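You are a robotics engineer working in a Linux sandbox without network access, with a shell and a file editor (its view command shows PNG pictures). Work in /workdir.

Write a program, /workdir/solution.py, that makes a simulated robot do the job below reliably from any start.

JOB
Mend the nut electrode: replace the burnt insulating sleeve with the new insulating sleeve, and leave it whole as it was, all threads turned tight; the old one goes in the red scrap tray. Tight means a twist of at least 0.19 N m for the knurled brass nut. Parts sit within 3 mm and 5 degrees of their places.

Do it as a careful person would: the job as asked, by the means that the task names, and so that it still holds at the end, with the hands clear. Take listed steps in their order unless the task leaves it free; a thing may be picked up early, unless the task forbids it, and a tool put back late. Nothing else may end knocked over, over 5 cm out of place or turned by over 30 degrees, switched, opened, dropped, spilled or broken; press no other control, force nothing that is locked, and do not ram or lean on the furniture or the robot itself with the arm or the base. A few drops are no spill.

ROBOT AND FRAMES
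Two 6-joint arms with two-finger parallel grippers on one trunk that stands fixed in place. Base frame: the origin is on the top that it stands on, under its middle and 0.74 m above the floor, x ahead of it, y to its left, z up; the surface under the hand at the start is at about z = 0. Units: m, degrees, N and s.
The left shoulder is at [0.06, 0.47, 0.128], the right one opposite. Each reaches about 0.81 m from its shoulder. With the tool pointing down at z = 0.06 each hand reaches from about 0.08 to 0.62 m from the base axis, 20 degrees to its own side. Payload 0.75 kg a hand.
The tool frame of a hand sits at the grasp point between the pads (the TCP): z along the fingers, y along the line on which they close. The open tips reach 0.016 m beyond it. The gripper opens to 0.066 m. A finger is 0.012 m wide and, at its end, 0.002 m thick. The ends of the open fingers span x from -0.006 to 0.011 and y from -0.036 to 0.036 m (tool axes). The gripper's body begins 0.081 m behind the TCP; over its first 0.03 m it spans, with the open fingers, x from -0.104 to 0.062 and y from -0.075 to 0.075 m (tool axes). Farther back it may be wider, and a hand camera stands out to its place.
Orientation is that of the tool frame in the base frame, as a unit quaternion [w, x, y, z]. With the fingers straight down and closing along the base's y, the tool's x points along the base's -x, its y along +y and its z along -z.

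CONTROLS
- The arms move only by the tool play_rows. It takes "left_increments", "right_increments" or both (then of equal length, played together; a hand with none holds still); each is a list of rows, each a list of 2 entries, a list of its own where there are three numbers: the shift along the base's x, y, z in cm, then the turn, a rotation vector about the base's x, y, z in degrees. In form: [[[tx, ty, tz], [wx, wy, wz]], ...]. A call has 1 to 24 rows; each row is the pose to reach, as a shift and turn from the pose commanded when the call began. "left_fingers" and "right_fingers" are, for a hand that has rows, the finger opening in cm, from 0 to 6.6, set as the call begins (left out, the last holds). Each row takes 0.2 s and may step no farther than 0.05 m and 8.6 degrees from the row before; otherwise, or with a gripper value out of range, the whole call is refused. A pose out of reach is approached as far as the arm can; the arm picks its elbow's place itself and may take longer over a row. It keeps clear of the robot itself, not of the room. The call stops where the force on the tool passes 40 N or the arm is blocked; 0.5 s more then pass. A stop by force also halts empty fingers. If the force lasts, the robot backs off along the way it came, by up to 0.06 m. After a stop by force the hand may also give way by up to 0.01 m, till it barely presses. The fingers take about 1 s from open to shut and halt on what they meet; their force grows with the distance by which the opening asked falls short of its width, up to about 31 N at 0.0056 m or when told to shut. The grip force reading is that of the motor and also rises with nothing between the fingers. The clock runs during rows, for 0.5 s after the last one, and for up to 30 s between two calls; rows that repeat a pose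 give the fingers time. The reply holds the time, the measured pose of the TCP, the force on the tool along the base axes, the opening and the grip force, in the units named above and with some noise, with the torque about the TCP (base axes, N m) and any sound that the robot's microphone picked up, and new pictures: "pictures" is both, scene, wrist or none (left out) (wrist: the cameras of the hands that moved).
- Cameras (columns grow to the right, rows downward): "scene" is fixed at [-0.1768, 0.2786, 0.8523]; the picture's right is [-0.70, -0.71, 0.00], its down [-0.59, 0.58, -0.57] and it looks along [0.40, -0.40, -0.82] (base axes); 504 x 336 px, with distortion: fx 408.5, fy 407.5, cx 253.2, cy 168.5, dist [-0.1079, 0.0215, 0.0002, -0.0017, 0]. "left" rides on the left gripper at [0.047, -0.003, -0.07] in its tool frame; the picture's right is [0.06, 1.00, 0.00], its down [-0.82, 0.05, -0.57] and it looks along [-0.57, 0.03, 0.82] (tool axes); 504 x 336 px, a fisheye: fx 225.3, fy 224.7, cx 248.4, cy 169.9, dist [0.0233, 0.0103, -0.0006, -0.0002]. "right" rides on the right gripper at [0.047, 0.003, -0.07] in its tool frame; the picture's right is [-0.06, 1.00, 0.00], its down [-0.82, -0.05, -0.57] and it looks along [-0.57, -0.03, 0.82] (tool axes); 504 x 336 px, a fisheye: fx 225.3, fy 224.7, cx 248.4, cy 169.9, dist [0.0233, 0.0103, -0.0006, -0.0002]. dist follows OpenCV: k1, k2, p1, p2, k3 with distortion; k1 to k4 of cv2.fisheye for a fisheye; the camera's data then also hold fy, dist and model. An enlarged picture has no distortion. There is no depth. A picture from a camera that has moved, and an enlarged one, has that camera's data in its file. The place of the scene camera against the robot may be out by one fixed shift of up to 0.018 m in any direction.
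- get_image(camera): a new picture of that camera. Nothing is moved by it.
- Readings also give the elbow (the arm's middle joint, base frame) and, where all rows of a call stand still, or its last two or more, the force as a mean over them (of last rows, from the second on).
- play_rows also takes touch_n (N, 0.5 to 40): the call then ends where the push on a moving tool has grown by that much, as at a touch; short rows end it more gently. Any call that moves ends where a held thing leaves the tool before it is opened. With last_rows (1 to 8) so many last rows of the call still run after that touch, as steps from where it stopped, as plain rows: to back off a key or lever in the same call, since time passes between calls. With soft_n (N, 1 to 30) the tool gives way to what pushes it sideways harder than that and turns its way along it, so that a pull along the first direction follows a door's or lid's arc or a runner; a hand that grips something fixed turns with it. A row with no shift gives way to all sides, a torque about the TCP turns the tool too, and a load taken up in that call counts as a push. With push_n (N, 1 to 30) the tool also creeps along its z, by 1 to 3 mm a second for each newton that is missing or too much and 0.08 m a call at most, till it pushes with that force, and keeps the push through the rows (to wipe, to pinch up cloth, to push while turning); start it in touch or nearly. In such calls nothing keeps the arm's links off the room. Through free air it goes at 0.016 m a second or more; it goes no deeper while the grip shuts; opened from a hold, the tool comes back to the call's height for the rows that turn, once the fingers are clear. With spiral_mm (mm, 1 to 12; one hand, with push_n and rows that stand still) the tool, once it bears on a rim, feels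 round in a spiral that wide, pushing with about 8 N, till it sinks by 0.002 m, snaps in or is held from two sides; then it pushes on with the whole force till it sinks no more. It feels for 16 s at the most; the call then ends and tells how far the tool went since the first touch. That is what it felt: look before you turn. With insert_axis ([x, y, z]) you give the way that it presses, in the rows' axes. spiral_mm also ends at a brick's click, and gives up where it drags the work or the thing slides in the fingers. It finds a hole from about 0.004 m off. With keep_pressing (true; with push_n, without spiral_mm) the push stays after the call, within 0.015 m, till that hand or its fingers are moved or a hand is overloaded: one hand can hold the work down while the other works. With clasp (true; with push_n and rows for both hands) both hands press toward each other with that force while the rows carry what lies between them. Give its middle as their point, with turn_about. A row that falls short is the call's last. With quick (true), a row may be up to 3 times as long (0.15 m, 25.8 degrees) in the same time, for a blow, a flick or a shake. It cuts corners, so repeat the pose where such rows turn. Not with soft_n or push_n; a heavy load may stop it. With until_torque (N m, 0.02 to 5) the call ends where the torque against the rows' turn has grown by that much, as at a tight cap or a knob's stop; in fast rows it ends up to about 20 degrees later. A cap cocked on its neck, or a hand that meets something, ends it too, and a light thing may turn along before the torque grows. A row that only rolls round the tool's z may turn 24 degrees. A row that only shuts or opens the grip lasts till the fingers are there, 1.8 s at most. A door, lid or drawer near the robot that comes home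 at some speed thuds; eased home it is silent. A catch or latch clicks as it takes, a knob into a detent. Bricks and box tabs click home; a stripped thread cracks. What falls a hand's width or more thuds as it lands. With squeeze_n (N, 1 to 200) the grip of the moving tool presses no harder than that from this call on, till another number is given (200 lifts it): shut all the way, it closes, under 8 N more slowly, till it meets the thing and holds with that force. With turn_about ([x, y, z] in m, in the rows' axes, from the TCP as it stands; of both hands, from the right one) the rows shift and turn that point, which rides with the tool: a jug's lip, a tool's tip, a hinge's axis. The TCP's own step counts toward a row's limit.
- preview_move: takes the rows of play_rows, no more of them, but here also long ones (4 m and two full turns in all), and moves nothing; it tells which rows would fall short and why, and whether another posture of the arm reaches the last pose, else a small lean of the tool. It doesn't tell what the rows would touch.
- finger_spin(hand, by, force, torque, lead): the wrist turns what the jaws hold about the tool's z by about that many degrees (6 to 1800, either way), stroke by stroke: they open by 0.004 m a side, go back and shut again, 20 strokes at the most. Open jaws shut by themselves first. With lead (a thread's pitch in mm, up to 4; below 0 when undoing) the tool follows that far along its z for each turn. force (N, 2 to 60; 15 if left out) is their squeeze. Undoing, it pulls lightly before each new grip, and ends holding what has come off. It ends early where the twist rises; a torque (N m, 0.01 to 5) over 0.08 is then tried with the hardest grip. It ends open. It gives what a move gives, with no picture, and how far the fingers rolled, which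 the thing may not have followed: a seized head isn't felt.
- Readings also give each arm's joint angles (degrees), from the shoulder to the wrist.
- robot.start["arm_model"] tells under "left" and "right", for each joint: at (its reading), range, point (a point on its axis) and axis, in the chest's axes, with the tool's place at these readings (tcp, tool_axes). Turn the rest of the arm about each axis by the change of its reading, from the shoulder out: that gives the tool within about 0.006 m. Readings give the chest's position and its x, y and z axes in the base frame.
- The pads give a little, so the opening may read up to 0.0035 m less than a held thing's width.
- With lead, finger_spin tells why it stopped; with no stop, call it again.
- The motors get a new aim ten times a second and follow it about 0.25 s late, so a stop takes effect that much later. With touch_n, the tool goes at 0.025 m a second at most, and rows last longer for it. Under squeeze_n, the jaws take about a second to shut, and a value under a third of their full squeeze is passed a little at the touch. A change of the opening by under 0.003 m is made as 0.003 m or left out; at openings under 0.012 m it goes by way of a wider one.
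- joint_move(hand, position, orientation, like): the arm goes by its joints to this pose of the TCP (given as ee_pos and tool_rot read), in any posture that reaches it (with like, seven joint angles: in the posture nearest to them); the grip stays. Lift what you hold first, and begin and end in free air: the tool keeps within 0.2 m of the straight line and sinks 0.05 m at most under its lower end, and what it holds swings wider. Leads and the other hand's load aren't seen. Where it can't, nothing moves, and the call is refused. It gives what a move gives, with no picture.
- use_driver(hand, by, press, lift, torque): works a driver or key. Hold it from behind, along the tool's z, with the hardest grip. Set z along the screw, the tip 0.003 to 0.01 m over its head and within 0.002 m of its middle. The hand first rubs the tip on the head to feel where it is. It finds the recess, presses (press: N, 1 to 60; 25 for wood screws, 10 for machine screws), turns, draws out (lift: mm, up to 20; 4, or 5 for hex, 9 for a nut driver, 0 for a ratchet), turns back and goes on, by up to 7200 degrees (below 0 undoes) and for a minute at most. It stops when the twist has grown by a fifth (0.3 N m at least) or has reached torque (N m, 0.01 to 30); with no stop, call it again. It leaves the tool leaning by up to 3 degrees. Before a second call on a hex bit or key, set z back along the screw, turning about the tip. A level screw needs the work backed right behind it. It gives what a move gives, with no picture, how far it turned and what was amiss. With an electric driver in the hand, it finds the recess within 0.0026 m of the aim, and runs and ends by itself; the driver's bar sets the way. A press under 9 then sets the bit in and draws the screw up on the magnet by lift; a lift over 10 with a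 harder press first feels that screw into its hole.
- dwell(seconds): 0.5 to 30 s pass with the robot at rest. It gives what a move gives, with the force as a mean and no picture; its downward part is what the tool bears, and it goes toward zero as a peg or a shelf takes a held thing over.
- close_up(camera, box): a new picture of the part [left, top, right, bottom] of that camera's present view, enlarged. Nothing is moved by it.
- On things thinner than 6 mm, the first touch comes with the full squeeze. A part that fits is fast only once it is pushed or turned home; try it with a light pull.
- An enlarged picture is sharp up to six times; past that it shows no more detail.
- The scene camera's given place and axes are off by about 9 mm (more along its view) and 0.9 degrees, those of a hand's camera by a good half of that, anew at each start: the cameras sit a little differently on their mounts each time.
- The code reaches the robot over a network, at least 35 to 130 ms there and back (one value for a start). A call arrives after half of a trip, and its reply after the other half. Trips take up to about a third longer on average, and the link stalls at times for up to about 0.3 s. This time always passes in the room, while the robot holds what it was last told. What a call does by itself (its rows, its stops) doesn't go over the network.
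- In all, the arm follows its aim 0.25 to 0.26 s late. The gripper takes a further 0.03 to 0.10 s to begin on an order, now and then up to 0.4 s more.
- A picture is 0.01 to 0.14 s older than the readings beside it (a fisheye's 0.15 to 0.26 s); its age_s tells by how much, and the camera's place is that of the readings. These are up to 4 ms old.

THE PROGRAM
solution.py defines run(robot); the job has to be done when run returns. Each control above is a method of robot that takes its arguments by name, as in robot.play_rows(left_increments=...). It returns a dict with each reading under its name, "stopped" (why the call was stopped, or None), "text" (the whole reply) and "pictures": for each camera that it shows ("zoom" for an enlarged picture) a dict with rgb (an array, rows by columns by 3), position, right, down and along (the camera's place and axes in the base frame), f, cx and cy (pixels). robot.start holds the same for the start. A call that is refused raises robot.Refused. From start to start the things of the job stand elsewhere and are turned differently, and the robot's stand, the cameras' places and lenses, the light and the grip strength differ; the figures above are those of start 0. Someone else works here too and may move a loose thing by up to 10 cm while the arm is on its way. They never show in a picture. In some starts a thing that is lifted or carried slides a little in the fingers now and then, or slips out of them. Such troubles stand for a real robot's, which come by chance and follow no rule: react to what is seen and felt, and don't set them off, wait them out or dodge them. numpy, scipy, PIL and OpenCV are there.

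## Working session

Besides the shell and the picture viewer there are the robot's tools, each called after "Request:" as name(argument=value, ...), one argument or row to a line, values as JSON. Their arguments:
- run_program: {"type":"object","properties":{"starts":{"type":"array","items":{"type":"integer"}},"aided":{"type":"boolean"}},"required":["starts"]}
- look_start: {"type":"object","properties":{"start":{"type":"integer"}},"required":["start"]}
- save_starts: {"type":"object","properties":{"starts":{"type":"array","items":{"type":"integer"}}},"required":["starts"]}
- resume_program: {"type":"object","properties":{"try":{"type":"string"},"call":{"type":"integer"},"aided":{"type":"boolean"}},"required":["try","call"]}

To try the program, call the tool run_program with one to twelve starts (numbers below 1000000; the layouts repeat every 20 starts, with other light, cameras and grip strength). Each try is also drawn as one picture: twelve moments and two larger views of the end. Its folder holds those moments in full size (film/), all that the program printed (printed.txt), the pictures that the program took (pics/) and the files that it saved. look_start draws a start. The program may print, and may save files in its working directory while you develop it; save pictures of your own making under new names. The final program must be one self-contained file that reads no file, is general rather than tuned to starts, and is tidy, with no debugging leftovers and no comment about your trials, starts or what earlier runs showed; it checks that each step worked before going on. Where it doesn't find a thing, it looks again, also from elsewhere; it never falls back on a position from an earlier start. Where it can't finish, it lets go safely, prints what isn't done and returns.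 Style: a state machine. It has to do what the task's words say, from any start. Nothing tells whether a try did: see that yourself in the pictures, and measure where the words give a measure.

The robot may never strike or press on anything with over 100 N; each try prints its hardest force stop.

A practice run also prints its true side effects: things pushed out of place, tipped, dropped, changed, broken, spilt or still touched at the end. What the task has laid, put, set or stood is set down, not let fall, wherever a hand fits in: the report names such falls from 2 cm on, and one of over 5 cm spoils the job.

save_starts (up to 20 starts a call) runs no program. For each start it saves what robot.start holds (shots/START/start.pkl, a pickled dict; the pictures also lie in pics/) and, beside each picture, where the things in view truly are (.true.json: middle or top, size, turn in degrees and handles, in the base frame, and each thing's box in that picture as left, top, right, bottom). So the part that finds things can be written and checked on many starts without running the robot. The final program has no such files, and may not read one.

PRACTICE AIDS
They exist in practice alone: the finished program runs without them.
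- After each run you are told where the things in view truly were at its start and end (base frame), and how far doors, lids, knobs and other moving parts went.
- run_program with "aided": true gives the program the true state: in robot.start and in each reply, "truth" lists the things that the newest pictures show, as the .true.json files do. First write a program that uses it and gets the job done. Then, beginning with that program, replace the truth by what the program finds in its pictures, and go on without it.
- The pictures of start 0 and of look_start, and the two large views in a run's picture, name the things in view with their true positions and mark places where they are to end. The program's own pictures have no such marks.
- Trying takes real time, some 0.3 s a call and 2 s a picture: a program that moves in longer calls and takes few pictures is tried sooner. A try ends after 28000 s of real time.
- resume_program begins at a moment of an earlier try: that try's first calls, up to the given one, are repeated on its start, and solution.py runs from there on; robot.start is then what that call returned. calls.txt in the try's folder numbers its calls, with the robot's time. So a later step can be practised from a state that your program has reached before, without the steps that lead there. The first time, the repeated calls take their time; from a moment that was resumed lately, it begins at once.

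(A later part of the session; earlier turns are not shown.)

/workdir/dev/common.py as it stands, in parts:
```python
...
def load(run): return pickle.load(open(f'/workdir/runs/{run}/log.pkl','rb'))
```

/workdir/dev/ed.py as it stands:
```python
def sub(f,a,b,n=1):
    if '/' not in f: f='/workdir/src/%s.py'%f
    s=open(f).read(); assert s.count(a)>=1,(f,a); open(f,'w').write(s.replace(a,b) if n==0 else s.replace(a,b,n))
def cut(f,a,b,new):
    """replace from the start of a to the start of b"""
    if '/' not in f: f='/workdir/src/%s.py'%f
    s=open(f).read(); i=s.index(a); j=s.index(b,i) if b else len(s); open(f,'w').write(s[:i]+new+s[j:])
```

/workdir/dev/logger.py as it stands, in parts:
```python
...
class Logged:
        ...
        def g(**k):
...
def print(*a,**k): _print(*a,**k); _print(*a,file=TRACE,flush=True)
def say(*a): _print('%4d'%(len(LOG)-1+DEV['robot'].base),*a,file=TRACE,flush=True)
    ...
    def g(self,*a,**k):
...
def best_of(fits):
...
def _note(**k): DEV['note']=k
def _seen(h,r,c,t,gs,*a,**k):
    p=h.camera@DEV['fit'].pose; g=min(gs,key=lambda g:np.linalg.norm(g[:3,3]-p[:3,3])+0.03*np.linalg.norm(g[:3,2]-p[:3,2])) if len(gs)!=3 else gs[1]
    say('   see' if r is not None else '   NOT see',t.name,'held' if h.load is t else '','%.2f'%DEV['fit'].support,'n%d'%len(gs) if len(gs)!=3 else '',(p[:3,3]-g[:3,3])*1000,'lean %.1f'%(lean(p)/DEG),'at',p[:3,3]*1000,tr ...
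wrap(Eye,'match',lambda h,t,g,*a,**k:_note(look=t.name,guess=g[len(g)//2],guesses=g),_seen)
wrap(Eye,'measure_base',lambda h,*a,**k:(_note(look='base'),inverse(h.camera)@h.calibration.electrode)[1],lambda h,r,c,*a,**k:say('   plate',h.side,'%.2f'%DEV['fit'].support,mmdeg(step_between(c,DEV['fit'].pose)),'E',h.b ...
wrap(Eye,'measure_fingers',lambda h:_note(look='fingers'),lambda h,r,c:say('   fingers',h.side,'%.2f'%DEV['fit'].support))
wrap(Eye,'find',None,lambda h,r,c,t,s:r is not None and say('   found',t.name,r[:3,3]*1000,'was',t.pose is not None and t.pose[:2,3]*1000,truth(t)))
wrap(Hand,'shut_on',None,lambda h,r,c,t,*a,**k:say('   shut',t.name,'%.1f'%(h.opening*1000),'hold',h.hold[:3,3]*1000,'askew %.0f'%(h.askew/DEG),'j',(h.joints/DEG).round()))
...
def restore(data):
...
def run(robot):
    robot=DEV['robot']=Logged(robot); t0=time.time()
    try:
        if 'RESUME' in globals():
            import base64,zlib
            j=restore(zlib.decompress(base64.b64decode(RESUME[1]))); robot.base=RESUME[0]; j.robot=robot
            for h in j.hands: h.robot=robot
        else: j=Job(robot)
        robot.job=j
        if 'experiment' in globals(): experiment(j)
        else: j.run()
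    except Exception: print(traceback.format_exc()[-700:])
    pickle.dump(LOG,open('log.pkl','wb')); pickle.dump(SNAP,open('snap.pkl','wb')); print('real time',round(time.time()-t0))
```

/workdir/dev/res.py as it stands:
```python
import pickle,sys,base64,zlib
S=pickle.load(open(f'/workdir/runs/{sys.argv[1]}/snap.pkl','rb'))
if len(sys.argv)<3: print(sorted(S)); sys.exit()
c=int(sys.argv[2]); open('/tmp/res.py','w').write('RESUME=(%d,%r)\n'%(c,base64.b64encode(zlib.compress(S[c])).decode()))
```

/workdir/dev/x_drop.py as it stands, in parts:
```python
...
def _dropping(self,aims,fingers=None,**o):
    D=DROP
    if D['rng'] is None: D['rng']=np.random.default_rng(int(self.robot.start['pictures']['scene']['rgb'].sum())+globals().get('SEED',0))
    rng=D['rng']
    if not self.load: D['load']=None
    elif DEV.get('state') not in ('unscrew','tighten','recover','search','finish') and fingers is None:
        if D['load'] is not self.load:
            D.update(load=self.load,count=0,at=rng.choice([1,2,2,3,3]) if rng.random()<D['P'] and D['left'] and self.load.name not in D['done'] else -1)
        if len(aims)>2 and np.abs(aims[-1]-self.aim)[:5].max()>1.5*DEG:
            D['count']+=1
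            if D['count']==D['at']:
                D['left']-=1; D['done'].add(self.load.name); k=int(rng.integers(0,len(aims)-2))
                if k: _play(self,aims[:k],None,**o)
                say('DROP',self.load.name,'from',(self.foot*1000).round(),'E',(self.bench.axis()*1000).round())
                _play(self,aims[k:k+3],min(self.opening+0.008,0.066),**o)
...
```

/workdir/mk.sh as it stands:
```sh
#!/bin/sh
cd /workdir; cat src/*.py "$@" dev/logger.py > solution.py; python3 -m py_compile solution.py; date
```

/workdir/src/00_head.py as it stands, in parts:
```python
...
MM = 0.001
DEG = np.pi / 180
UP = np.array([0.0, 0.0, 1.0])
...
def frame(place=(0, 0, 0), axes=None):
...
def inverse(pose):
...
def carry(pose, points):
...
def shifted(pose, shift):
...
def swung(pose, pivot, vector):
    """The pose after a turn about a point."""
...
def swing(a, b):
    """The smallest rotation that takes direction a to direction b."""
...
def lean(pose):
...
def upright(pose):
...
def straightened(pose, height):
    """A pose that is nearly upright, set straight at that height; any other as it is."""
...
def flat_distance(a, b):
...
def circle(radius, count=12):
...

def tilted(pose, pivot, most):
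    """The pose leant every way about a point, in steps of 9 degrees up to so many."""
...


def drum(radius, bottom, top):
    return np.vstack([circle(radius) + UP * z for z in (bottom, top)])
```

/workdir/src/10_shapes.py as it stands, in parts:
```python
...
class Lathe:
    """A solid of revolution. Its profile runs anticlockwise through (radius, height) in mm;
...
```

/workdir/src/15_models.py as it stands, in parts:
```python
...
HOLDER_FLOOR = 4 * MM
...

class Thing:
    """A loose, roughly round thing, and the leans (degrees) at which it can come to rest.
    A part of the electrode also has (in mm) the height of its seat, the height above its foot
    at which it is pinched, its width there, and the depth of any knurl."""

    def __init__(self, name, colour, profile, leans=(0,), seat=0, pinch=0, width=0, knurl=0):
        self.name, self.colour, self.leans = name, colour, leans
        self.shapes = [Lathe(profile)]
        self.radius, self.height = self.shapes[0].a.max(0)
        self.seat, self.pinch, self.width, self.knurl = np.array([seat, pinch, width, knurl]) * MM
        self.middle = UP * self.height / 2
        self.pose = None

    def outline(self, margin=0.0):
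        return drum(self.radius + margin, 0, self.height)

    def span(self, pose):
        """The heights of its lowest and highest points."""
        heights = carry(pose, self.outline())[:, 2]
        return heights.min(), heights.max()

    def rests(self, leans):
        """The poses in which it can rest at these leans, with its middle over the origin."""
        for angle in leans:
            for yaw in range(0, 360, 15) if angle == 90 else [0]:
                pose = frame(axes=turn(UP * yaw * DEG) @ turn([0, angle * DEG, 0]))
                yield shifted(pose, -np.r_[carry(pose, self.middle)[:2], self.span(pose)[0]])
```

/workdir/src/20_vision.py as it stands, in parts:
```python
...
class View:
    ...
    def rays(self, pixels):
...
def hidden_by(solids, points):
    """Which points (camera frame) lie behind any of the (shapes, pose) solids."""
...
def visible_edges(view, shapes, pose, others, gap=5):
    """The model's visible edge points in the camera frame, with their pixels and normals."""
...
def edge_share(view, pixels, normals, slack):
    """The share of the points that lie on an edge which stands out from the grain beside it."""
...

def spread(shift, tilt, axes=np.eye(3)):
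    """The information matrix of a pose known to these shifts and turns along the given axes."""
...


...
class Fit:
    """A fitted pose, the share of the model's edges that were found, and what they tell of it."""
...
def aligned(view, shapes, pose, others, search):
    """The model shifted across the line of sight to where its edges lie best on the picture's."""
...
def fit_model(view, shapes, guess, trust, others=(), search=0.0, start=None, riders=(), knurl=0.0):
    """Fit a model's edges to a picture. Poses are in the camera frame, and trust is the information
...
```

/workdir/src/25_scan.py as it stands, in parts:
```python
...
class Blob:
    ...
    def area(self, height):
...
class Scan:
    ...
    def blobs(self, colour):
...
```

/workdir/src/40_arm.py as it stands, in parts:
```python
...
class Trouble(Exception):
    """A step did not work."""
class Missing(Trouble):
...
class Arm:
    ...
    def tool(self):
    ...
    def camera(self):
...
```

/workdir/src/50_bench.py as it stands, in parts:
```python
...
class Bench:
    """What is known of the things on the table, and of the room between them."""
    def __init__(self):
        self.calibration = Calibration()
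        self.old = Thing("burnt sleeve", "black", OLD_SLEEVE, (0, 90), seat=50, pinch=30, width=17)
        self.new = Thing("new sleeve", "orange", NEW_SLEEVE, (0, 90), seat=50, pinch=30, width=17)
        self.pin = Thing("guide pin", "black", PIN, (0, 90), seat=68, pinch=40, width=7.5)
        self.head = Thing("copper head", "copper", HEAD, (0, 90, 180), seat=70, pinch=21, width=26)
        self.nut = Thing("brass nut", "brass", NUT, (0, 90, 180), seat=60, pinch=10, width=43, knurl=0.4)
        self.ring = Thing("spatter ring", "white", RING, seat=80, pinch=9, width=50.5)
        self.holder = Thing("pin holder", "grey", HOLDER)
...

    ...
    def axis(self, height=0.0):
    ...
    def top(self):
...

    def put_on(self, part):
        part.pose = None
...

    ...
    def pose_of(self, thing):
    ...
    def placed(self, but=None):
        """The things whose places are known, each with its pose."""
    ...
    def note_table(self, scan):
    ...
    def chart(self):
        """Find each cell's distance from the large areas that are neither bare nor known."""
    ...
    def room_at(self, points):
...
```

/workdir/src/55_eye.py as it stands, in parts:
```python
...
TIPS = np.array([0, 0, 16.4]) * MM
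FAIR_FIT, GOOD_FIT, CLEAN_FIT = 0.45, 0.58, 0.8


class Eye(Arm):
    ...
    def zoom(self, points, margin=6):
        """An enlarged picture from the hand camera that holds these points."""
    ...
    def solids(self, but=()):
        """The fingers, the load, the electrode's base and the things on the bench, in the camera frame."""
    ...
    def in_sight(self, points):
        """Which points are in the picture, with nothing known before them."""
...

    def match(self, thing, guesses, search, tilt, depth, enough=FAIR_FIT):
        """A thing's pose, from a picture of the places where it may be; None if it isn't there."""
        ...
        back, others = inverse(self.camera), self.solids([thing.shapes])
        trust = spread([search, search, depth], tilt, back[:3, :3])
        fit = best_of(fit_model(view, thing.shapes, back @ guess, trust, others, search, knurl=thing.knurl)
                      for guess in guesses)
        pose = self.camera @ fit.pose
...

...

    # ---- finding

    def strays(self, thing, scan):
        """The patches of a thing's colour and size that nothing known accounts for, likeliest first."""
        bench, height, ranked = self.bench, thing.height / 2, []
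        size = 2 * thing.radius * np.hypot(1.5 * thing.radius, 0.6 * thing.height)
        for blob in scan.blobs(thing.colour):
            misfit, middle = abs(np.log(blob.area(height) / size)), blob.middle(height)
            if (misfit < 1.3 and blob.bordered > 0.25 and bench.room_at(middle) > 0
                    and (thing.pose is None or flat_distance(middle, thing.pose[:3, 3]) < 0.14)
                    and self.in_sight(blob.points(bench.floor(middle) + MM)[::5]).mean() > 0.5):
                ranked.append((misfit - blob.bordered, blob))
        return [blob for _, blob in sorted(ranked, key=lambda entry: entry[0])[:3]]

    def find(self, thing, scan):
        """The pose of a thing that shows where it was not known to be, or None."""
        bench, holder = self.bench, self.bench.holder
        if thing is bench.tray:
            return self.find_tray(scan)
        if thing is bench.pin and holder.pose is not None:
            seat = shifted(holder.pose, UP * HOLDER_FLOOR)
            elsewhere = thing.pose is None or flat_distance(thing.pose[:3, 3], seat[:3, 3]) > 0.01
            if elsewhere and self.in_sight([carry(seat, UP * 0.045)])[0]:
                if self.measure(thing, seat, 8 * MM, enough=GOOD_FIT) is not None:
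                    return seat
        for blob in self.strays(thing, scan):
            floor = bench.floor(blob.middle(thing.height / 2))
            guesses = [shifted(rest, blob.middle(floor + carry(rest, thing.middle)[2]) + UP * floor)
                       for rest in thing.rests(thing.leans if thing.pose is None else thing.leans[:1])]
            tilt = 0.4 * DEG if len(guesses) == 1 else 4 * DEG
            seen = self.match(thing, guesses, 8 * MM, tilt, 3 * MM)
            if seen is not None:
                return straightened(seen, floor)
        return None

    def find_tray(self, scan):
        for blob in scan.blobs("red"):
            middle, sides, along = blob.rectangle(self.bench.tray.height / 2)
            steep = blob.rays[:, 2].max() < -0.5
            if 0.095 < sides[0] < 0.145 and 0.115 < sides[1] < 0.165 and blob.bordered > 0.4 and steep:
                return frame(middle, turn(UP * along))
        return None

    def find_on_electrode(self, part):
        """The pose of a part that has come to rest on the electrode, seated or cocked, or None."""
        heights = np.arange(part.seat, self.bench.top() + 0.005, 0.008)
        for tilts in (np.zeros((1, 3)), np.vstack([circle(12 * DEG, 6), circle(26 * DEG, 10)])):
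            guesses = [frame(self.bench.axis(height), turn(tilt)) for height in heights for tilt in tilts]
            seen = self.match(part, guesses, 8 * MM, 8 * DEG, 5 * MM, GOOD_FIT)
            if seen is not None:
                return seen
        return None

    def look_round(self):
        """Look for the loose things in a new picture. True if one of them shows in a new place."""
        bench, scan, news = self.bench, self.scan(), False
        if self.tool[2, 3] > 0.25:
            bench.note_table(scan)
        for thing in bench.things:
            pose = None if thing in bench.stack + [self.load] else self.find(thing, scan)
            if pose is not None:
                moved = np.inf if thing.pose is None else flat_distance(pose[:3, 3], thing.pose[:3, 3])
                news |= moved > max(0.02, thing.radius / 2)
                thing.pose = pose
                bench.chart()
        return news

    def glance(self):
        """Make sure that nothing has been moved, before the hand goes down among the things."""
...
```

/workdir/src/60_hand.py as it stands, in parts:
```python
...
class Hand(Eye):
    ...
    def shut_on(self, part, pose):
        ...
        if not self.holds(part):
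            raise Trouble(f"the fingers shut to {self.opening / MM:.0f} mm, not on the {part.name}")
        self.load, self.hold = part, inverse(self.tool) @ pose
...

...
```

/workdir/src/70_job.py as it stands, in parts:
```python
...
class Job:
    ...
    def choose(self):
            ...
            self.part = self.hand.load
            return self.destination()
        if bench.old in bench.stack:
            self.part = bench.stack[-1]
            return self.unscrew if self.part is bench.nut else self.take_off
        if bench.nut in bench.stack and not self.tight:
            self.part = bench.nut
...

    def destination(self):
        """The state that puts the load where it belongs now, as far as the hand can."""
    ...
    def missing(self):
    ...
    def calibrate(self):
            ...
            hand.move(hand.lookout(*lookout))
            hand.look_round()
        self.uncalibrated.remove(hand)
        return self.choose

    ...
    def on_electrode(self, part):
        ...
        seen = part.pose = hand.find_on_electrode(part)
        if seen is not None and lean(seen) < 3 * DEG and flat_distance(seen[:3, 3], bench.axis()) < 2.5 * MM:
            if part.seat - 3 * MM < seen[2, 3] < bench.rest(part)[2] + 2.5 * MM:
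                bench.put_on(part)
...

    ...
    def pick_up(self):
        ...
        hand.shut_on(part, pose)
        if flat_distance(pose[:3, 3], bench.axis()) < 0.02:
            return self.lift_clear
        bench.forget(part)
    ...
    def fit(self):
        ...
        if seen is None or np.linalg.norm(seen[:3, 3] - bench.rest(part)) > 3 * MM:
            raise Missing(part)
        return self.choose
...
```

```bash
cd /workdir && cat > /tmp/e2.py <<'EOF'
exec(open('/workdir/dev/ed.py').read())
sub('20_vision','''def spread(''','''def shown_through(view, solid, others):
    """The share of the other solids' edges behind this one that show all the same."""
    pixels, normals = [], []
    for k, other in enumerate(others):
        points, seen, across = visible_edges(view, *other, others[:k] + others[k + 1:])
        behind = hidden_by([solid], points)
        pixels.append(seen[behind])
        normals.append(across[behind])
    pixels, normals = np.vstack(pixels), np.vstack(normals)
    return edge_share(view, pixels, normals, 2.5) if len(pixels) else 0.0


def spread(''')
cut('15_models','class Thing:',None,'''class Thing:
    """A loose, roughly round thing, and how far (degrees) it can tip till it looks the same again.
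    A part of the electrode also has (in mm) the height of its seat, the height above its foot
    at which it is pinched, its width there, and the depth of any knurl."""

    def __init__(self, name, colour, profile, tips=0, seat=0, pinch=0, width=0, knurl=0):
        self.name, self.colour, self.tips = name, colour, tips
        self.shapes = [Lathe(profile)]
        self.radius, self.height = self.shapes[0].a.max(0)
        self.seat, self.pinch, self.width, self.knurl = np.array([seat, pinch, width, knurl]) * MM
        self.middle = UP * self.height / 2
        self.pose = None

    def outline(self, margin=0.0):
        return drum(self.radius + margin, 0, self.height)

    def span(self, pose):
        """The heights of its lowest and highest points."""
        heights = carry(pose, self.outline())[:, 2]
        return heights.min(), heights.max()

    def tilted(self, pose, most):
        """The pose leant every way about the middle, in steps of 9 degrees up to so many."""
        return [swung(pose, carry(pose, self.middle), pose[:3, :3] @ vector)
                for angle in np.arange(0, most + 1, 9) * DEG
                for vector in circle(angle, int(40 * np.sin(angle)) + 1)]

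    def rests(self, most):
        """Its poses on the ground at leans up to so many degrees, with its middle over the origin."""
        return [shifted(pose, -UP * self.span(pose)[0]) for pose in self.tilted(frame(), most)]
''')
cut('00_head','def tilted(','def drum(','')
for a,b in (('(0, 90), seat=50','90, seat=50'),('PIN, (0, 90)','PIN, 180'),('(0, 90, 180)','180'),('RING, seat','RING, 90, seat')): sub('50_bench',a,b,0)
sub('50_bench','''    def put_on(''','''    def loose_on_top(self):
        """The part that lies on the electrode without being seated, if any."""
        return next((thing for thing, pose in self.placed()
                     if thing not in self.stack and flat_distance(pose[:3, 3], self.axis()) < 0.02), None)

    def put_on(''')
sub('55_eye','''CLEAN_FIT = 0.45, 0.58, 0.8
''','''CLEAN_FIT = 0.45, 0.58, 0.8
SHORTLIST = 12
''')
cut('55_eye','    def match(','    # ---- finding','''    def match(self, thing, guesses, search, tilt, depth):
        """The best fit of a thing to a picture of the poses in which it may be. Of many poses only the
        likeliest are fitted, and since one may fit by chance, it has to hide what is behind it."""
        outline, many = thing.outline(search + 0.012 * (thing.knurl > 0)), len(guesses) > SHORTLIST
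        view = self.zoom(np.vstack([carry(guess, outline) for guess in guesses]))
        back, others = inverse(self.camera), self.solids([thing.shapes])
        guesses, trust = [back @ guess for guess in guesses], spread([search, search, depth], tilt, back[:3, :3])
        if many:
            guesses.sort(key=lambda guess: -aligned(view, thing.shapes, guess, others, search).support)
        fit = best_of(fit_model(view, thing.shapes, guess, trust, others, search, knurl=thing.knurl)
                      for guess in guesses[:SHORTLIST])
        doubt = max(shown_through(view, (thing.shapes, fit.pose), others) - 0.4, 0) if many else 0
        pose = self.camera @ fit.pose
        return Fit(frame(pose[:3, 3], swing(UP, pose[:3, 2])), fit.support - doubt)

    def measure(self, thing, guess, search, tilt=0.4 * DEG, depth=1.5 * MM, rises=()):
        """A thing's pose near a guess, or None. If it fits poorly there, it is tried leaning as well,
        at each of the rises (mm)."""
        fit = self.match(thing, [shifted(guess, UP * k * depth) for k in (-1.3, 0, 1.3)], search, tilt, depth)
        if fit.support < GOOD_FIT and rises:
            guesses = [shifted(pose, UP * rise * MM) for pose in thing.tilted(guess, 27) for rise in rises]
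            leaning = self.match(thing, guesses, max(search, 8 * MM), 5 * DEG, 3 * MM)
            fit = leaning if leaning.support > fit.support + 0.1 else fit
        return fit.pose if fit.support > FAIR_FIT else None

    def locate(self, thing, search):
        """Measure a thing where it is taken to be, and note and return its pose."""
        guess, fitted = self.bench.pose_of(thing), thing in self.bench.stack
        loosely = {} if upright(guess) else {"tilt": 8 * DEG, "depth": 3 * MM}
        seen = self.measure(thing, guess, search, rises=() if fitted else (0, 5), **loosely)
        if seen is None:
            raise Missing(thing)
        pose = straightened(seen, (seen if loosely else guess)[2, 3])
        thing.pose = None if fitted else pose
        return pose

    def measure_load(self):
        """See how the load sits in the fingers now; it may have slid down or swung between the pads."""
        seen = self.measure(self.load, self.tool @ self.hold, 2 * MM, 1.5 * DEG, rises=range(-20, 6, 5))
        if seen is None:
            raise Trouble(f"the {self.load.name} doesn't show in the fingers")
        self.hold = inverse(self.tool) @ seen

''')
cut('55_eye','    def strays(','    def find_tray','''    def strays(self, thing, scan):
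        """The patches of a thing's colour and size that nothing known accounts for, likeliest first."""
        bench, height, ranked = self.bench, thing.height / 2, []
        size = 2 * thing.radius * np.hypot(1.5 * thing.radius, 0.6 * thing.height)
        for blob in scan.blobs(thing.colour):
            middle = blob.middle(height)
            if (blob.bordered > 0.25 and bench.room_at(middle) > 0 and blob.area(height) < 6 * size
                    and (thing.pose is None or flat_distance(middle, thing.pose[:3, 3]) < 0.14)):
                unexplained = self.in_sight(blob.points(bench.floor(middle) + MM))
                if unexplained.mean() > 0.4:
                    blob.rays = blob.rays[unexplained]
                    ranked.append((abs(np.log(blob.area(height) / size)), blob))
        ranked.sort(key=lambda entry: entry[0] - entry[1].bordered)
        return [blob for misfit, blob in ranked if misfit < 1.3][:3]

    def find(self, thing, scan, fallen):
        """The pose of a thing that shows where it was not known to be, or None."""
        bench = self.bench
        if thing is bench.tray:
            return self.find_tray(scan)
        holstered = self.find_at_holder() if thing is bench.pin else None
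        if holstered is not None:
            return holstered
        for blob in self.strays(thing, scan):
            floor = bench.floor(blob.middle(thing.height / 2))
            guesses = [shifted(rest, blob.middle(floor + carry(rest, thing.middle)[2]) + UP * floor)
                       for rest in thing.rests(thing.tips * fallen)]
            leeway = (12 * MM, 5 * DEG, 4 * MM) if fallen else (8 * MM, 0.4 * DEG, 3 * MM)
            fit = self.match(thing, guesses, *leeway)
            if fit.support > (GOOD_FIT if fallen else FAIR_FIT):
                return straightened(fit.pose, floor)
        return None

    def find_at_holder(self):
        """The pin's pose if it stands in or on its holder and was not known to be there, or None."""
        pin, holder = self.bench.pin, self.bench.holder
        if holder.pose is None or not self.in_sight([carry(holder.pose, UP * 0.045)])[0]:
            return None
        if pin.pose is not None and flat_distance(pin.pose[:3, 3], holder.pose[:3, 3]) < 0.01:
            return None
        stands = [shifted(holder.pose, UP * height) for height in (HOLDER_FLOOR, holder.height)]
        fit = self.match(pin, stands, 8 * MM, 0.4 * DEG, 1.5 * MM)
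        return stands[int(fit.pose[2, 3] > 0.012)] if fit.support > GOOD_FIT else None

''')
cut('55_eye','    def find_on_electrode(','    def glance','''    def find_on_electrode(self, part):
        """The pose of a part that has come to rest on the electrode, seated or cocked, or None."""
        guesses = [pose for height in np.arange(part.seat, self.bench.top() + 0.005, 0.008)
                   for pose in part.tilted(frame(self.bench.axis(height)), 27)]
        fit = self.match(part, guesses, 8 * MM, 6 * DEG, 5 * MM)
        return fit.pose if fit.support > GOOD_FIT else None

    def look_round(self, fallen=()):
        """Look for the loose things in a new picture, and for the fallen ones in any pose.
        True if one of them shows in a new place."""
        bench, scan, news = self.bench, self.scan(), False
        if self.tool[2, 3] > 0.25:
            bench.note_table(scan)
        for thing in bench.things:
            pose = None if thing in bench.stack + [self.load] else self.find(thing, scan, thing in fallen)
            if pose is not None:
                moved = np.inf if thing.pose is None else flat_distance(pose[:3, 3], thing.pose[:3, 3])
                news |= moved > max(0.02, thing.radius / 2)
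                thing.pose = pose
                bench.chart()
        return news

''')
sub('70_job','''            return self.destination()
''','''            return self.destination()
        if bench.loose_on_top():
            self.part = bench.loose_on_top()
            return self.pick_up
''')
sub('70_job','''                hand.look_round()
                if not self.missing():''','''                hand.look_round(self.missing())
                if not self.missing():''')
sub('70_job','''        if seen is not None and lean(seen) < 3 * DEG and flat_distance(seen[:3, 3], bench.axis()) < 2.5 * MM:
            if part.seat - 3 * MM < seen[2, 3] < bench.rest(part)[2] + 2.5 * MM:''','''        if seen is not None and lean(seen) < 5 * DEG and flat_distance(seen[:3, 3], bench.axis()) < 4 * MM:
            if part.seat - 3 * MM < seen[2, 3] < bench.rest(part)[2] + 2.5 * MM:''')
sub('70_job','''        if flat_distance(pose[:3, 3], bench.axis()) < 0.02:
            return self.lift_clear''','''        if part is bench.loose_on_top():
            return self.lift_clear''')
sub('60_hand','''            raise Trouble(f"the fingers shut to {self.opening / MM:.0f} mm, not on the {part.name}")''','''            raise Missing(part)''')
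sub('/workdir/dev/logger.py','''def _seen(h,r,c,t,gs,*a,**k):
    p=h.camera@DEV['fit'].pose;''','''def _seen(h,r,c,t,gs,*a,**k):
    p=r.pose;''')
sub('/workdir/dev/logger.py','''say('   see' if r is not None else '   NOT see',t.name,'held' if h.load is t else '','%.2f'%DEV['fit'].support,''','''say('   see' if r.support>FAIR_FIT else '   NOT see',t.name,'held' if h.load is t else '','%.2f'%r.support+('(%.2f)'%DEV['fit'].support if DEV['fit'].support>r.support else ''),''')
sub('/workdir/dev/logger.py',"lambda h,r,c,t,s:r is not None","lambda h,r,c,t,s,f:r is not None")
sub('/workdir/dev/logger.py',"        robot.job=j\n","        robot.job=j\n        for t in j.bench.things: t.tips=getattr(Bench(),[k for k,v in vars(j.bench).items() if v is t][0]).tips\n        for h in j.hands: h.lens.fields={}\n")
sub('/workdir/dev/logger.py',"guess=g[len(g)//2],guesses=g)","guess=g[len(g)//2],guesses=g[:30])")
EOF
python3 /tmp/e2.py && awk 'length>110' src/*.py; for s in 160 161 162 163 164 166 167; do echo $s $(grep DROP runs/025_start$s/trace.txt | awk '{print $1,$3,$4}') ":" $(python3 dev/res.py 025_start$s); done
```

```text
        guesses, trust = [back @ guess for guess in guesses], spread([search, search, depth], tilt, back[:3, :3])
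160 203 copper head 285 guide pin : [0, 3, 6, 27, 48, 73, 89, 158, 174, 210, 213, 240, 255, 282, 293, 307, 330, 348, 365, 385, 393, 397, 417, 426, 441, 448, 452, 472, 479, 483]
161 70 spatter ring : [0, 3, 6, 27, 47, 69, 77, 142, 210, 279, 349, 415, 486, 553]
162 71 spatter ring 283 guide pin : [0, 3, 6, 27, 47, 71, 78, 81, 101, 117, 195, 211, 240, 256, 282, 290, 294, 316, 335, 354, 374, 394, 412, 432, 453, 473, 490, 497]
163 324 new sleeve : [0, 3, 6, 27, 46, 68, 84, 150, 168, 198, 215, 239, 262, 285, 303, 322, 331, 339, 347, 351, 360, 365, 374, 379, 388, 393, 411, 427, 443]
164 201 copper head 353 guide pin : [0, 3, 6, 27, 47, 69, 84, 159, 174, 208, 211, 229, 247, 261, 277, 294, 306, 321, 350, 360]
166 377 guide pin : [0, 3, 6, 27, 47, 71, 87, 164, 181, 211, 226, 251, 274, 297, 315, 334, 353, 375, 384, 388, 409, 429, 448, 456, 460, 478, 497, 516]
167 75 spatter ring 303 burnt sleeve : [0, 3, 6, 27, 51, 74, 82, 91, 159, 176, 206, 221, 243, 263, 286, 294, 302, 310, 321, 338, 357, 374, 394, 417, 436, 451, 478, 493, 522, 678, 691, 729, 755, 780, 783, 793]
```

```bash
cd /workdir && cat > /tmp/e3.py <<'EOF'
exec(open('/workdir/dev/ed.py').read())
sub('55_eye','''        guesses, trust = [back @ guess for guess in guesses], spread([search, search, depth], tilt, back[:3, :3])
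''','''        trust = spread([search, search, depth], tilt, back[:3, :3])
        guesses = [back @ guess for guess in guesses]
''')
sub('55_eye','leaning.support > fit.support + 0.1 else','leaning.support > max(fit.support + 0.1, GOOD_FIT) else')
sub('/workdir/dev/logger.py',"            j=restore(zlib.decompress(base64.b64decode(RESUME[1]))); robot.base=RESUME[0];","            R=RESUME[min(RESUME,key=lambda t:abs(t-robot.start['time']))]; j=restore(zlib.decompress(base64.b64decode(R[1]))); robot.base=R[0];")
EOF
python3 /tmp/e3.py; cat > dev/res.py <<'EOF'
import pickle,sys,base64,zlib,re
if ':' not in sys.argv[1]: print(sorted(pickle.load(open(f'/workdir/runs/{sys.argv[1]}/snap.pkl','rb')))); sys.exit()
out={}
for a in sys.argv[1:]:
    run,c=a.split(':'); c=int(c); S=pickle.load(open(f'/workdir/runs/{run}/snap.pkl','rb')); L=pickle.load(open(f'/workdir/runs/{run}/log.pkl','rb'))
    t=[r['time'] for _,_,r,_ in L[:c-min(S)+1] if 'time' in r][-1]; print(a,t,L[c-min(S)][0]); out[t]=(c,base64.b64encode(zlib.compress(S[c])).decode())
open('/tmp/res.py','w').write('RESUME=%r\n'%out)
EOF
python3 dev/res.py 025_start160:293 025_start161:77 025_start162:290 025_start163:331 025_start164:208 025_start166:384 025_start167:82 && ./mk.sh /tmp/res.py
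```

```text
025_start160:293 361.4 joint_move
025_start161:77 122.8 joint_move
025_start162:290 372.1 joint_move
025_start163:331 435.0 joint_move
025_start164:208 276.5 joint_move
025_start166:384 493.3 joint_move
025_start167:82 127.6 joint_move
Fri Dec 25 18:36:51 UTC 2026
```

Request:
resume_program(
  try="025_start162",
  call=290,
  aided=true,
)

```text
start 162: the program ran to its end; ended at 624 s after 199 calls; force stops 0; side effects: none; picture: runs/026_start162/film.png
truly, at the start (base frame, m): new insulating sleeve middle [0.059, 0.12, 0.019], turned 69.0 degrees; black guide pin middle [0.25, 0.02, 0.096], turned -90.0 degrees; copper head middle [0.25, 0.02, 0.087], turned -90.0 degrees; white spatter ring middle [0.25, 0.02, 0.087], turned -90.0 degrees; knurled brass nut middle [0.25, 0.02, 0.07], turned -90.0 degrees; scrap top [0.106, -0.243, 0.004], turned -81.0 degrees; pin holder middle [0.27, 0.16, 0.011], turned -90.0 degrees; leaflet middle [0.461, 0.011, 0.133], turned -88.0 degrees; red scrap tray middle [0.106, -0.243, 0.015], turned -81.0 degrees
truly, at the end (base frame, m): new insulating sleeve middle [0.25, 0.021, 0.069], turned 33.0 degrees; black guide pin middle [0.302, 0.165, 0.009], turned -24.0 degrees; copper head middle [0.134, 0.048, 0.017], turned -104.0 degrees; white spatter ring middle [0.164, 0.113, 0.007], turned 175.0 degrees; knurled brass nut middle [0.194, 0.178, 0.01], turned -177.0 degrees; burnt insulating sleeve middle [0.107, -0.212, 0.023], turned -80.0 degrees; scrap top [0.106, -0.243, 0.004], turned -81.0 degrees; pin holder middle [0.263, 0.164, 0.011], turned -89.0 degrees; leaflet middle [0.461, 0.011, 0.133], turned -88.0 degrees
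pick_up: the fingers met something on the way down to the guide pin
pick_up: the fingers met something on the way down to the guide pin
pick_up: the fingers met something on the way down to the guide pin
pick_up: the fingers met something on the way down to the guide pin
pick_up: the fingers met something on the way down to the guide pin
pick_up: the fingers met something on the way down to the guide pin
pick_up: the fingers met something on the way down to the guide pin
pick_up: the fingers met something on the way down to the guide pin
Not done: the guide pin isn't fitted; the copper head isn't fitted; the brass nut isn't fitted; the spatter ring isn't fitted; the nut isn't tight
real time 253
```

Request:
resume_program(
  try="025_start161",
  call=77,
  aided=true,
)

```text
start 161: the program ran to its end; ended at 963 s after 683 calls; force stops 0; side effects: none; picture: runs/027_start161/film.png
truly, at the start (base frame, m): new insulating sleeve middle [0.206, 0.153, 0.019], turned 129.0 degrees; black guide pin middle [0.3, -0.03, 0.096], turned -90.0 degrees; copper head middle [0.3, -0.03, 0.087], turned -90.0 degrees; white spatter ring middle [0.3, -0.03, 0.087], turned -90.0 degrees; knurled brass nut middle [0.3, -0.03, 0.07], turned -90.0 degrees; scrap top [0.208, -0.194, 0.004], turned -93.0 degrees; pin holder middle [0.32, 0.11, 0.011], turned -90.0 degrees; leaflet middle [0.515, 0.068, 0.133], turned -81.0 degrees; red scrap tray middle [0.208, -0.194, 0.015], turned -93.0 degrees
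truly, at the end (base frame, m): new insulating sleeve middle [0.3, -0.03, 0.069], turned 132.0 degrees; black guide pin middle [0.3, -0.03, 0.096], turned -95.0 degrees; copper head middle [0.3, -0.03, 0.087], turned -96.0 degrees; white spatter ring middle [0.3, -0.03, 0.087], turned -74.0 degrees; knurled brass nut middle [0.3, -0.03, 0.07], turned -74.0 degrees; burnt insulating sleeve middle [0.21, -0.198, 0.023], turned -89.0 degrees; scrap top [0.208, -0.195, 0.004], turned -93.0 degrees; leaflet middle [0.515, 0.068, 0.133], turned -81.0 degrees; red scrap tray middle [0.208, -0.195, 0.015], turned -93.0 degrees; pin holder middle [0.319, 0.11, 0.011], turned -90.0 degrees
The electrode is mended.
real time 735
```

Request:
resume_program(
  try="025_start163",
  call=331,
  aided=true,
)

```text
start 163: the program ran to its end; ended at 1029 s after 467 calls; force stops 0; side effects: none; picture: runs/028_start163/film.png
truly, at the start (base frame, m): new insulating sleeve middle [0.301, 0.213, 0.019], turned 154.0 degrees; black guide pin middle [0.25, 0.02, 0.096], turned -90.0 degrees; copper head middle [0.25, 0.02, 0.087], turned -90.0 degrees; white spatter ring middle [0.25, 0.02, 0.087], turned -90.0 degrees; knurled brass nut middle [0.25, 0.02, 0.07], turned -90.0 degrees; scrap top [0.242, -0.202, 0.004], turned -54.0 degrees; leaflet middle [0.452, 0.003, 0.133], turned -90.0 degrees; pin holder middle [0.27, 0.16, 0.011], turned -90.0 degrees; red scrap tray middle [0.242, -0.202, 0.015], turned -54.0 degrees
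truly, at the end (base frame, m): black guide pin middle [0.25, 0.02, 0.096], turned -90.0 degrees; copper head middle [0.249, 0.02, 0.087], turned -37.0 degrees; white spatter ring middle [0.249, 0.021, 0.087], turned -86.0 degrees; knurled brass nut middle [0.25, 0.02, 0.07], turned 29.0 degrees; burnt insulating sleeve middle [0.24, -0.201, 0.023], turned -103.0 degrees; scrap top [0.242, -0.202, 0.004], turned -54.0 degrees; red scrap tray middle [0.242, -0.202, 0.015], turned -54.0 degrees; pin holder middle [0.27, 0.16, 0.011], turned -89.0 degrees; leaflet middle [0.452, 0.003, 0.133], turned -90.0 degrees
pick_up: the copper head isn't where it should be
fit: the right hand was stopped: stopped in row 6 (right hand): the held thing left the tool; the commanded pose is now the measured one
The electrode is mended.
real time 623
```

Request:
resume_program(
  try="025_start166",
  call=384,
  aided=true,
)

```text
start 166: the program ran to its end; ended at 974 s after 407 calls; force stops 0; side effects: none; picture: runs/029_start166/film.png
truly, at the start (base frame, m): new insulating sleeve middle [0.153, 0.082, 0.019], turned -97.0 degrees; black guide pin middle [0.25, 0.02, 0.096], turned -90.0 degrees; copper head middle [0.25, 0.02, 0.087], turned -90.0 degrees; white spatter ring middle [0.25, 0.02, 0.087], turned -90.0 degrees; knurled brass nut middle [0.25, 0.02, 0.07], turned -90.0 degrees; scrap top [0.228, -0.249, 0.004], turned -82.0 degrees; leaflet middle [0.428, 0.112, 0.133], turned -90.0 degrees; pin holder middle [0.27, 0.16, 0.011], turned -90.0 degrees; red scrap tray middle [0.228, -0.249, 0.015], turned -82.0 degrees
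truly, at the end (base frame, m): black guide pin middle [0.25, 0.02, 0.096], turned -8.0 degrees; copper head middle [0.25, 0.02, 0.087], turned -82.0 degrees; white spatter ring middle [0.25, 0.02, 0.087], turned 89.0 degrees; knurled brass nut middle [0.25, 0.02, 0.07], turned -106.0 degrees; burnt insulating sleeve middle [0.239, -0.226, 0.023], turned -105.0 degrees; scrap top [0.228, -0.249, 0.004], turned -82.0 degrees; leaflet middle [0.429, 0.111, 0.133], turned -90.0 degrees; red scrap tray middle [0.228, -0.249, 0.015], turned -82.0 degrees; pin holder middle [0.268, 0.159, 0.011], turned -89.0 degrees
The electrode is mended.
real time 570
```

```bash
cd /workdir && grep -v "scrap tray\|plate\|roll" runs/026_start162/trace.txt | sed 's/  */ /g' | cut -c1-150 | awk '/pick_up guide/{c++} c>=1 && c<=2' | head -24; echo; grep -B12 -A16 "^fit: the right" runs/028_start163/trace.txt | grep -v "scrap tray\|plate" | sed 's/  */ /g' | cut -c1-150; echo; grep -v "scrap tray\|plate\|roll" runs/028_start163/trace.txt | sed 's/  */ /g' | cut -c1-150 | head -50
```

```text
 390 == pick_up guide pin t=515
 390 heading 66 twist 120 tilt 0 gap -9 room gap 17 at [294. 155. 17.]
 395 NOT see guide pin 0.25 n2 [ 3.93 -7.43 -0.17] lean 0.3 at [265.57 148.03 20.43] T [0.302, 0.165] z-0.002 tilt 90 yaw -24.0
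 397 see guide pin 0.77 [2.01 1.34 2.96] lean 91.7 at [310.95 189.67 8.31] T [0.302, 0.165] z-0.002 tilt 90 yaw -24.0
 400 glide False 3 miss [-0.56 -0.78 18.78] push 12.8
pick_up: the fingers met something on the way down to the guide pin
 400 == recover guide pin t=528
 403 == pick_up guide pin t=531
 403 heading -114 twist -60 tilt 0 gap -8 room gap 18 at [293. 150. 19.]
 408 NOT see guide pin 0.18 n2 [ 5.93 3.61 -0.3 ] lean 0.1 at [267.57 159.08 20.3 ] T [0.302, 0.165] z-0.002 tilt 90 yaw -24.0
 410 see guide pin 0.77 [-0.63 -0.87 -0.18] lean 90.0 at [310.32 188.8 8.13] T [0.302, 0.165] z-0.002 tilt 90 yaw -24.0
 413 glide False 3 miss [ 0.29 0.06 18.08] push 10.9
pick_up: the fingers met something on the way down to the guide pin
 413 == recover guide pin t=545

 461 see copper head 0.78 n523 [-0.82 -2.29 -0.05] lean 0.8 at [ 86.47 -71.74 -0.05] T [0.09, -0.068] z0.0 tilt 0 yaw -114.0
 461 found copper head [ 86.47 -71.74 0. ] was False T [0.09, -0.068] z0.0 tilt 0 yaw -114.0
 461 == pick_up copper head t=591
 464 heading -19 twist -105 tilt 1 gap 16 room gap 184 at [ 90. -73. 32.]
 468 see copper head 0.82 [ 1.33 2.33 -0.6 ] lean 0.2 at [ 87.8 -69.41 -0.6 ] T [0.09, -0.068] z0.0 tilt 0 yaw -114.0
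 476 glide True 8 miss [-0.24 -0.99 -0.67] push 1.6
 477 shut copper head 26.3 hold [ 4.12 0. 31.42] askew -1 j [ 85. 18. 105. -0. 58. 108.]
 478 == fit copper head t=626
 478 heading 69 twist 0 tilt 1 gap 0 room gap 78 at [248. 25. 101.]
 478 ! ['stopped in row 6 (right hand): the held thing left the tool; the commanded pose is now the measured one']
fit: the right hand was stopped: stopped in row 6 (right hand): the held thing left the tool; the commanded pose is now the measured one
 479 == recover copper head t=627
 486 == search copper head t=639
 492 NOT see copper head -0.09(0.45) n320 [-2.37 2.99 3.46] lean 21.0 at [247.42 20.6 74.29] T [0.087, -0.07] z0.0 tilt 0 yaw -127.0
 500 see copper head 0.77 n523 [ 1.8 -0.95 0.02] lean 0.7 at [ 83.59 -73.36 0.02] T [0.087, -0.07] z0.0 tilt 0 yaw -127.0
 500 found copper head [ 83.59 -73.36 0. ] was False T [0.087, -0.07] z0.0 tilt 0 yaw -127.0
 500 == pick_up copper head t=667
 503 heading -18 twist -105 tilt 1 gap 14 room gap 184 at [ 87. -74. 32.]
 507 see copper head 0.80 [ 1.84 2.49 -0.48] lean 0.2 at [ 85.43 -70.87 -0.48] T [0.087, -0.07] z0.0 tilt 0 yaw -127.0
 515 glide True 8 miss [-0.42 -0.47 -0.95] push 2.8
 516 shut copper head 25.5 hold [ 3.14 0. 31.06] askew -0 j [ 85. 18. 106. -0. 58. 107.]
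 517 == fit copper head t=701
 517 heading 69 twist 0 tilt 0 gap -0 room gap 78 at [247. 24. 101.]

 331 == search new sleeve t=435
 334 NOT see new sleeve 0.14(0.50) n160 [ 3.69 -1.21 -4.94] lean 21.0 at [253.98 15.89 45.98] T [0.346, 0.05] z-0.001 tilt 131 yaw 2.0
 338 see new sleeve 0.75 n282 [ 3.75 -3.37 -4.47] lean 46.8 at [330.57 51.05 1.94] T [0.346, 0.05] z-0.001 tilt 131 yaw 2.0
 338 found new sleeve [330.57 51.05 1.94] was False T [0.346, 0.05] z-0.001 tilt 131 yaw 2.0
 338 == pick_up new sleeve t=445
 338 heading -178 twist -123 tilt 0 gap 43 room gap -10 at [349. 52. 34.]
 342 see new sleeve 0.86 [-1.85 1.37 5.36] lean 48.7 at [328.72 52.42 7.3 ] T [0.346, 0.05] z-0.001 tilt 131 yaw 2.0
 349 glide True 7 miss [-0.21 0.24 0.01] push 1.8
 350 shut new sleeve 17.0 hold [-18.82 0. 30.65] askew 49 j [ 57. 36. 74. -2. 69. -124.]
 351 == park new sleeve t=466
 351 heading -164 twist -72 tilt 49 gap 45 room gap 152 at [ 50. 193. 34.]
 356 see new sleeve held 0.99 [ 0.08 0.09 -0.04] lean 1.0 at [ 60.2 196.34 69.41] T [0.062, 0.195] z0.071 tilt 179 yaw 32.0
 357 heading -165 twist -73 tilt 48 gap 43 room gap 153 at [ 50. 192. 35.]
 364 glide False 6 miss [-0. 0.16 11.49] push 14.3
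 368 see new sleeve 0.99 [-0.07 -0.02 -1.03] lean 0.3 at [ 59.93 195.14 -1.03] T [0.062, 0.193] z0.0 tilt 180 yaw 34.0
 368 == pick_up new sleeve t=487
 368 heading -90 twist 0 tilt 0 gap 58 room gap 154 at [ 60. 192. 41.]
 372 NOT see guide pin 0.05 n1 [-1.58 0.75 -0.29] lean 0.0 at [234.9 285.67 -0.29] T [0.27, 0.161] z0.004 tilt 0 yaw -94.0
 374 see new sleeve 0.89 [-1.67 -0.6 -1.5 ] lean 0.2 at [ 58.26 194.54 -1.5 ] T [0.062, 0.193] z0.0 tilt 180 yaw 34.0
 380 glide True 6 miss [ 0.18 -0.43 -0.02] push 1.9
 381 shut new sleeve 16.6 hold [ 2.65 0. 40.55] askew 0 j [ 91. -2. 132. -2. 49. -2.]
 382 == fit new sleeve t=503
 382 heading -67 twist -0 tilt 0 gap -11 room gap 81 at [248. 19. 91.]
 386 see new sleeve held 0.97 [ 0.26 0.31 -1.27] lean 0.1 at [250.92 22.88 92.15] T [0.254, 0.021] z0.092 tilt 180 yaw 58.0
 397 glide False 11 miss [ 1.15 0.75 12.32] push 6.6
 401 see new sleeve 0.91 [0.69 0.62 0.29] lean 0.2 at [247.14 22.08 50.29] T [0.251, 0.02] z0.05 tilt 180 yaw 57.0
 401 == pick_up guide pin t=522
 401 heading -71 twist -15 tilt 0 gap 19 room gap 45 at [267. 159. 55.]
 406 see guide pin 0.84 [-0.54 0.41 0.78] lean 0.0 at [265.29 162.69 4.78] T [0.27, 0.161] z0.004 tilt 0 yaw -94.0
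 414 glide True 8 miss [0.71 0.51 0.71] push 1.5
 415 shut guide pin 7.4 hold [ 3.61 0. 51.29] askew 0 j [ 58. 12. 110. -3. 57. -16.]
 420 glide True 5 miss [ 0.41 -0.18 -0.28] push -2.4
 421 see guide pin held 0.93 [-0.24 0.17 0.63] lean 0.5 at [265.46 162.67 24.95] T [0.27, 0.16] z0.024 tilt 0 yaw -95.0
 422 == fit guide pin t=543
 422 heading -67 twist 0 tilt 0 gap -2 room gap 95 at [248. 18. 119.]
 426 see guide pin held 0.88 [ 0.04 0.03 -0.17] lean 0.3 at [245.93 22.78 109.53] T [0.25, 0.021] z0.109 tilt 0 yaw -89.0
 436 glide False 10 miss [ 0.23 -0.38 12.16] push 11.9
 440 see guide pin 0.95 [-0.38 -0.3 0.41] lean 0.1 at [245.88 21.3 68.41] T [0.25, 0.02] z0.068 tilt 0 yaw -89.0
 440 == pick_up copper head t=560
 440 heading -81 twist 0 tilt 0 gap 26 room gap 173 at [135. -18. 32.]
 445 NOT see copper head 0.12 [-3.28 14.77 2.14] lean 0.0 at [131.66 -0.05 2.14] T [0.091, -0.066] z0.0 tilt 0 yaw -114.0
 446 NOT see copper head 0.17 n80 [-0.41 -2.83 -0.23] lean 26.9 at [138.22 -24.46 1.63] T [0.09, -0.068] z0.0 tilt 0 yaw -114.0
pick_up: the copper head isn't where it should be
 446 == recover copper head t=565
 449 == search copper head t=572
 453 NOT see copper head -0.05(0.48) n320 [-3.59 4. 3.53] lean 18.1 at [243.99 20.43 74.37] T [0.09, -0.068] z0.0 tilt 0 yaw -114.0
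 461 see copper head 0.78 n523 [-0.82 -2.29 -0.05] lean 0.8 at [ 86.47 -71.74 -0.05] T [0.09, -0.068] z0.0 tilt 0 yaw -114.0
 461 found copper head [ 86.47 -71.74 0. ] was False T [0.09, -0.068] z0.0 tilt 0 yaw -114.0
 461 == pick_up copper head t=591
 464 heading -19 twist -105 tilt 1 gap 16 room gap 184 at [ 90. -73. 32.]
```

```bash
cd /workdir && sed -i 's/rng.choice(\[1,2,2,3,3\])/rng.choice([2,2,3,3,4])/' dev/x_drop.py && ./mk.sh dev/x_drop.py
```

```text
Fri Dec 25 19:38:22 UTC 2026
```

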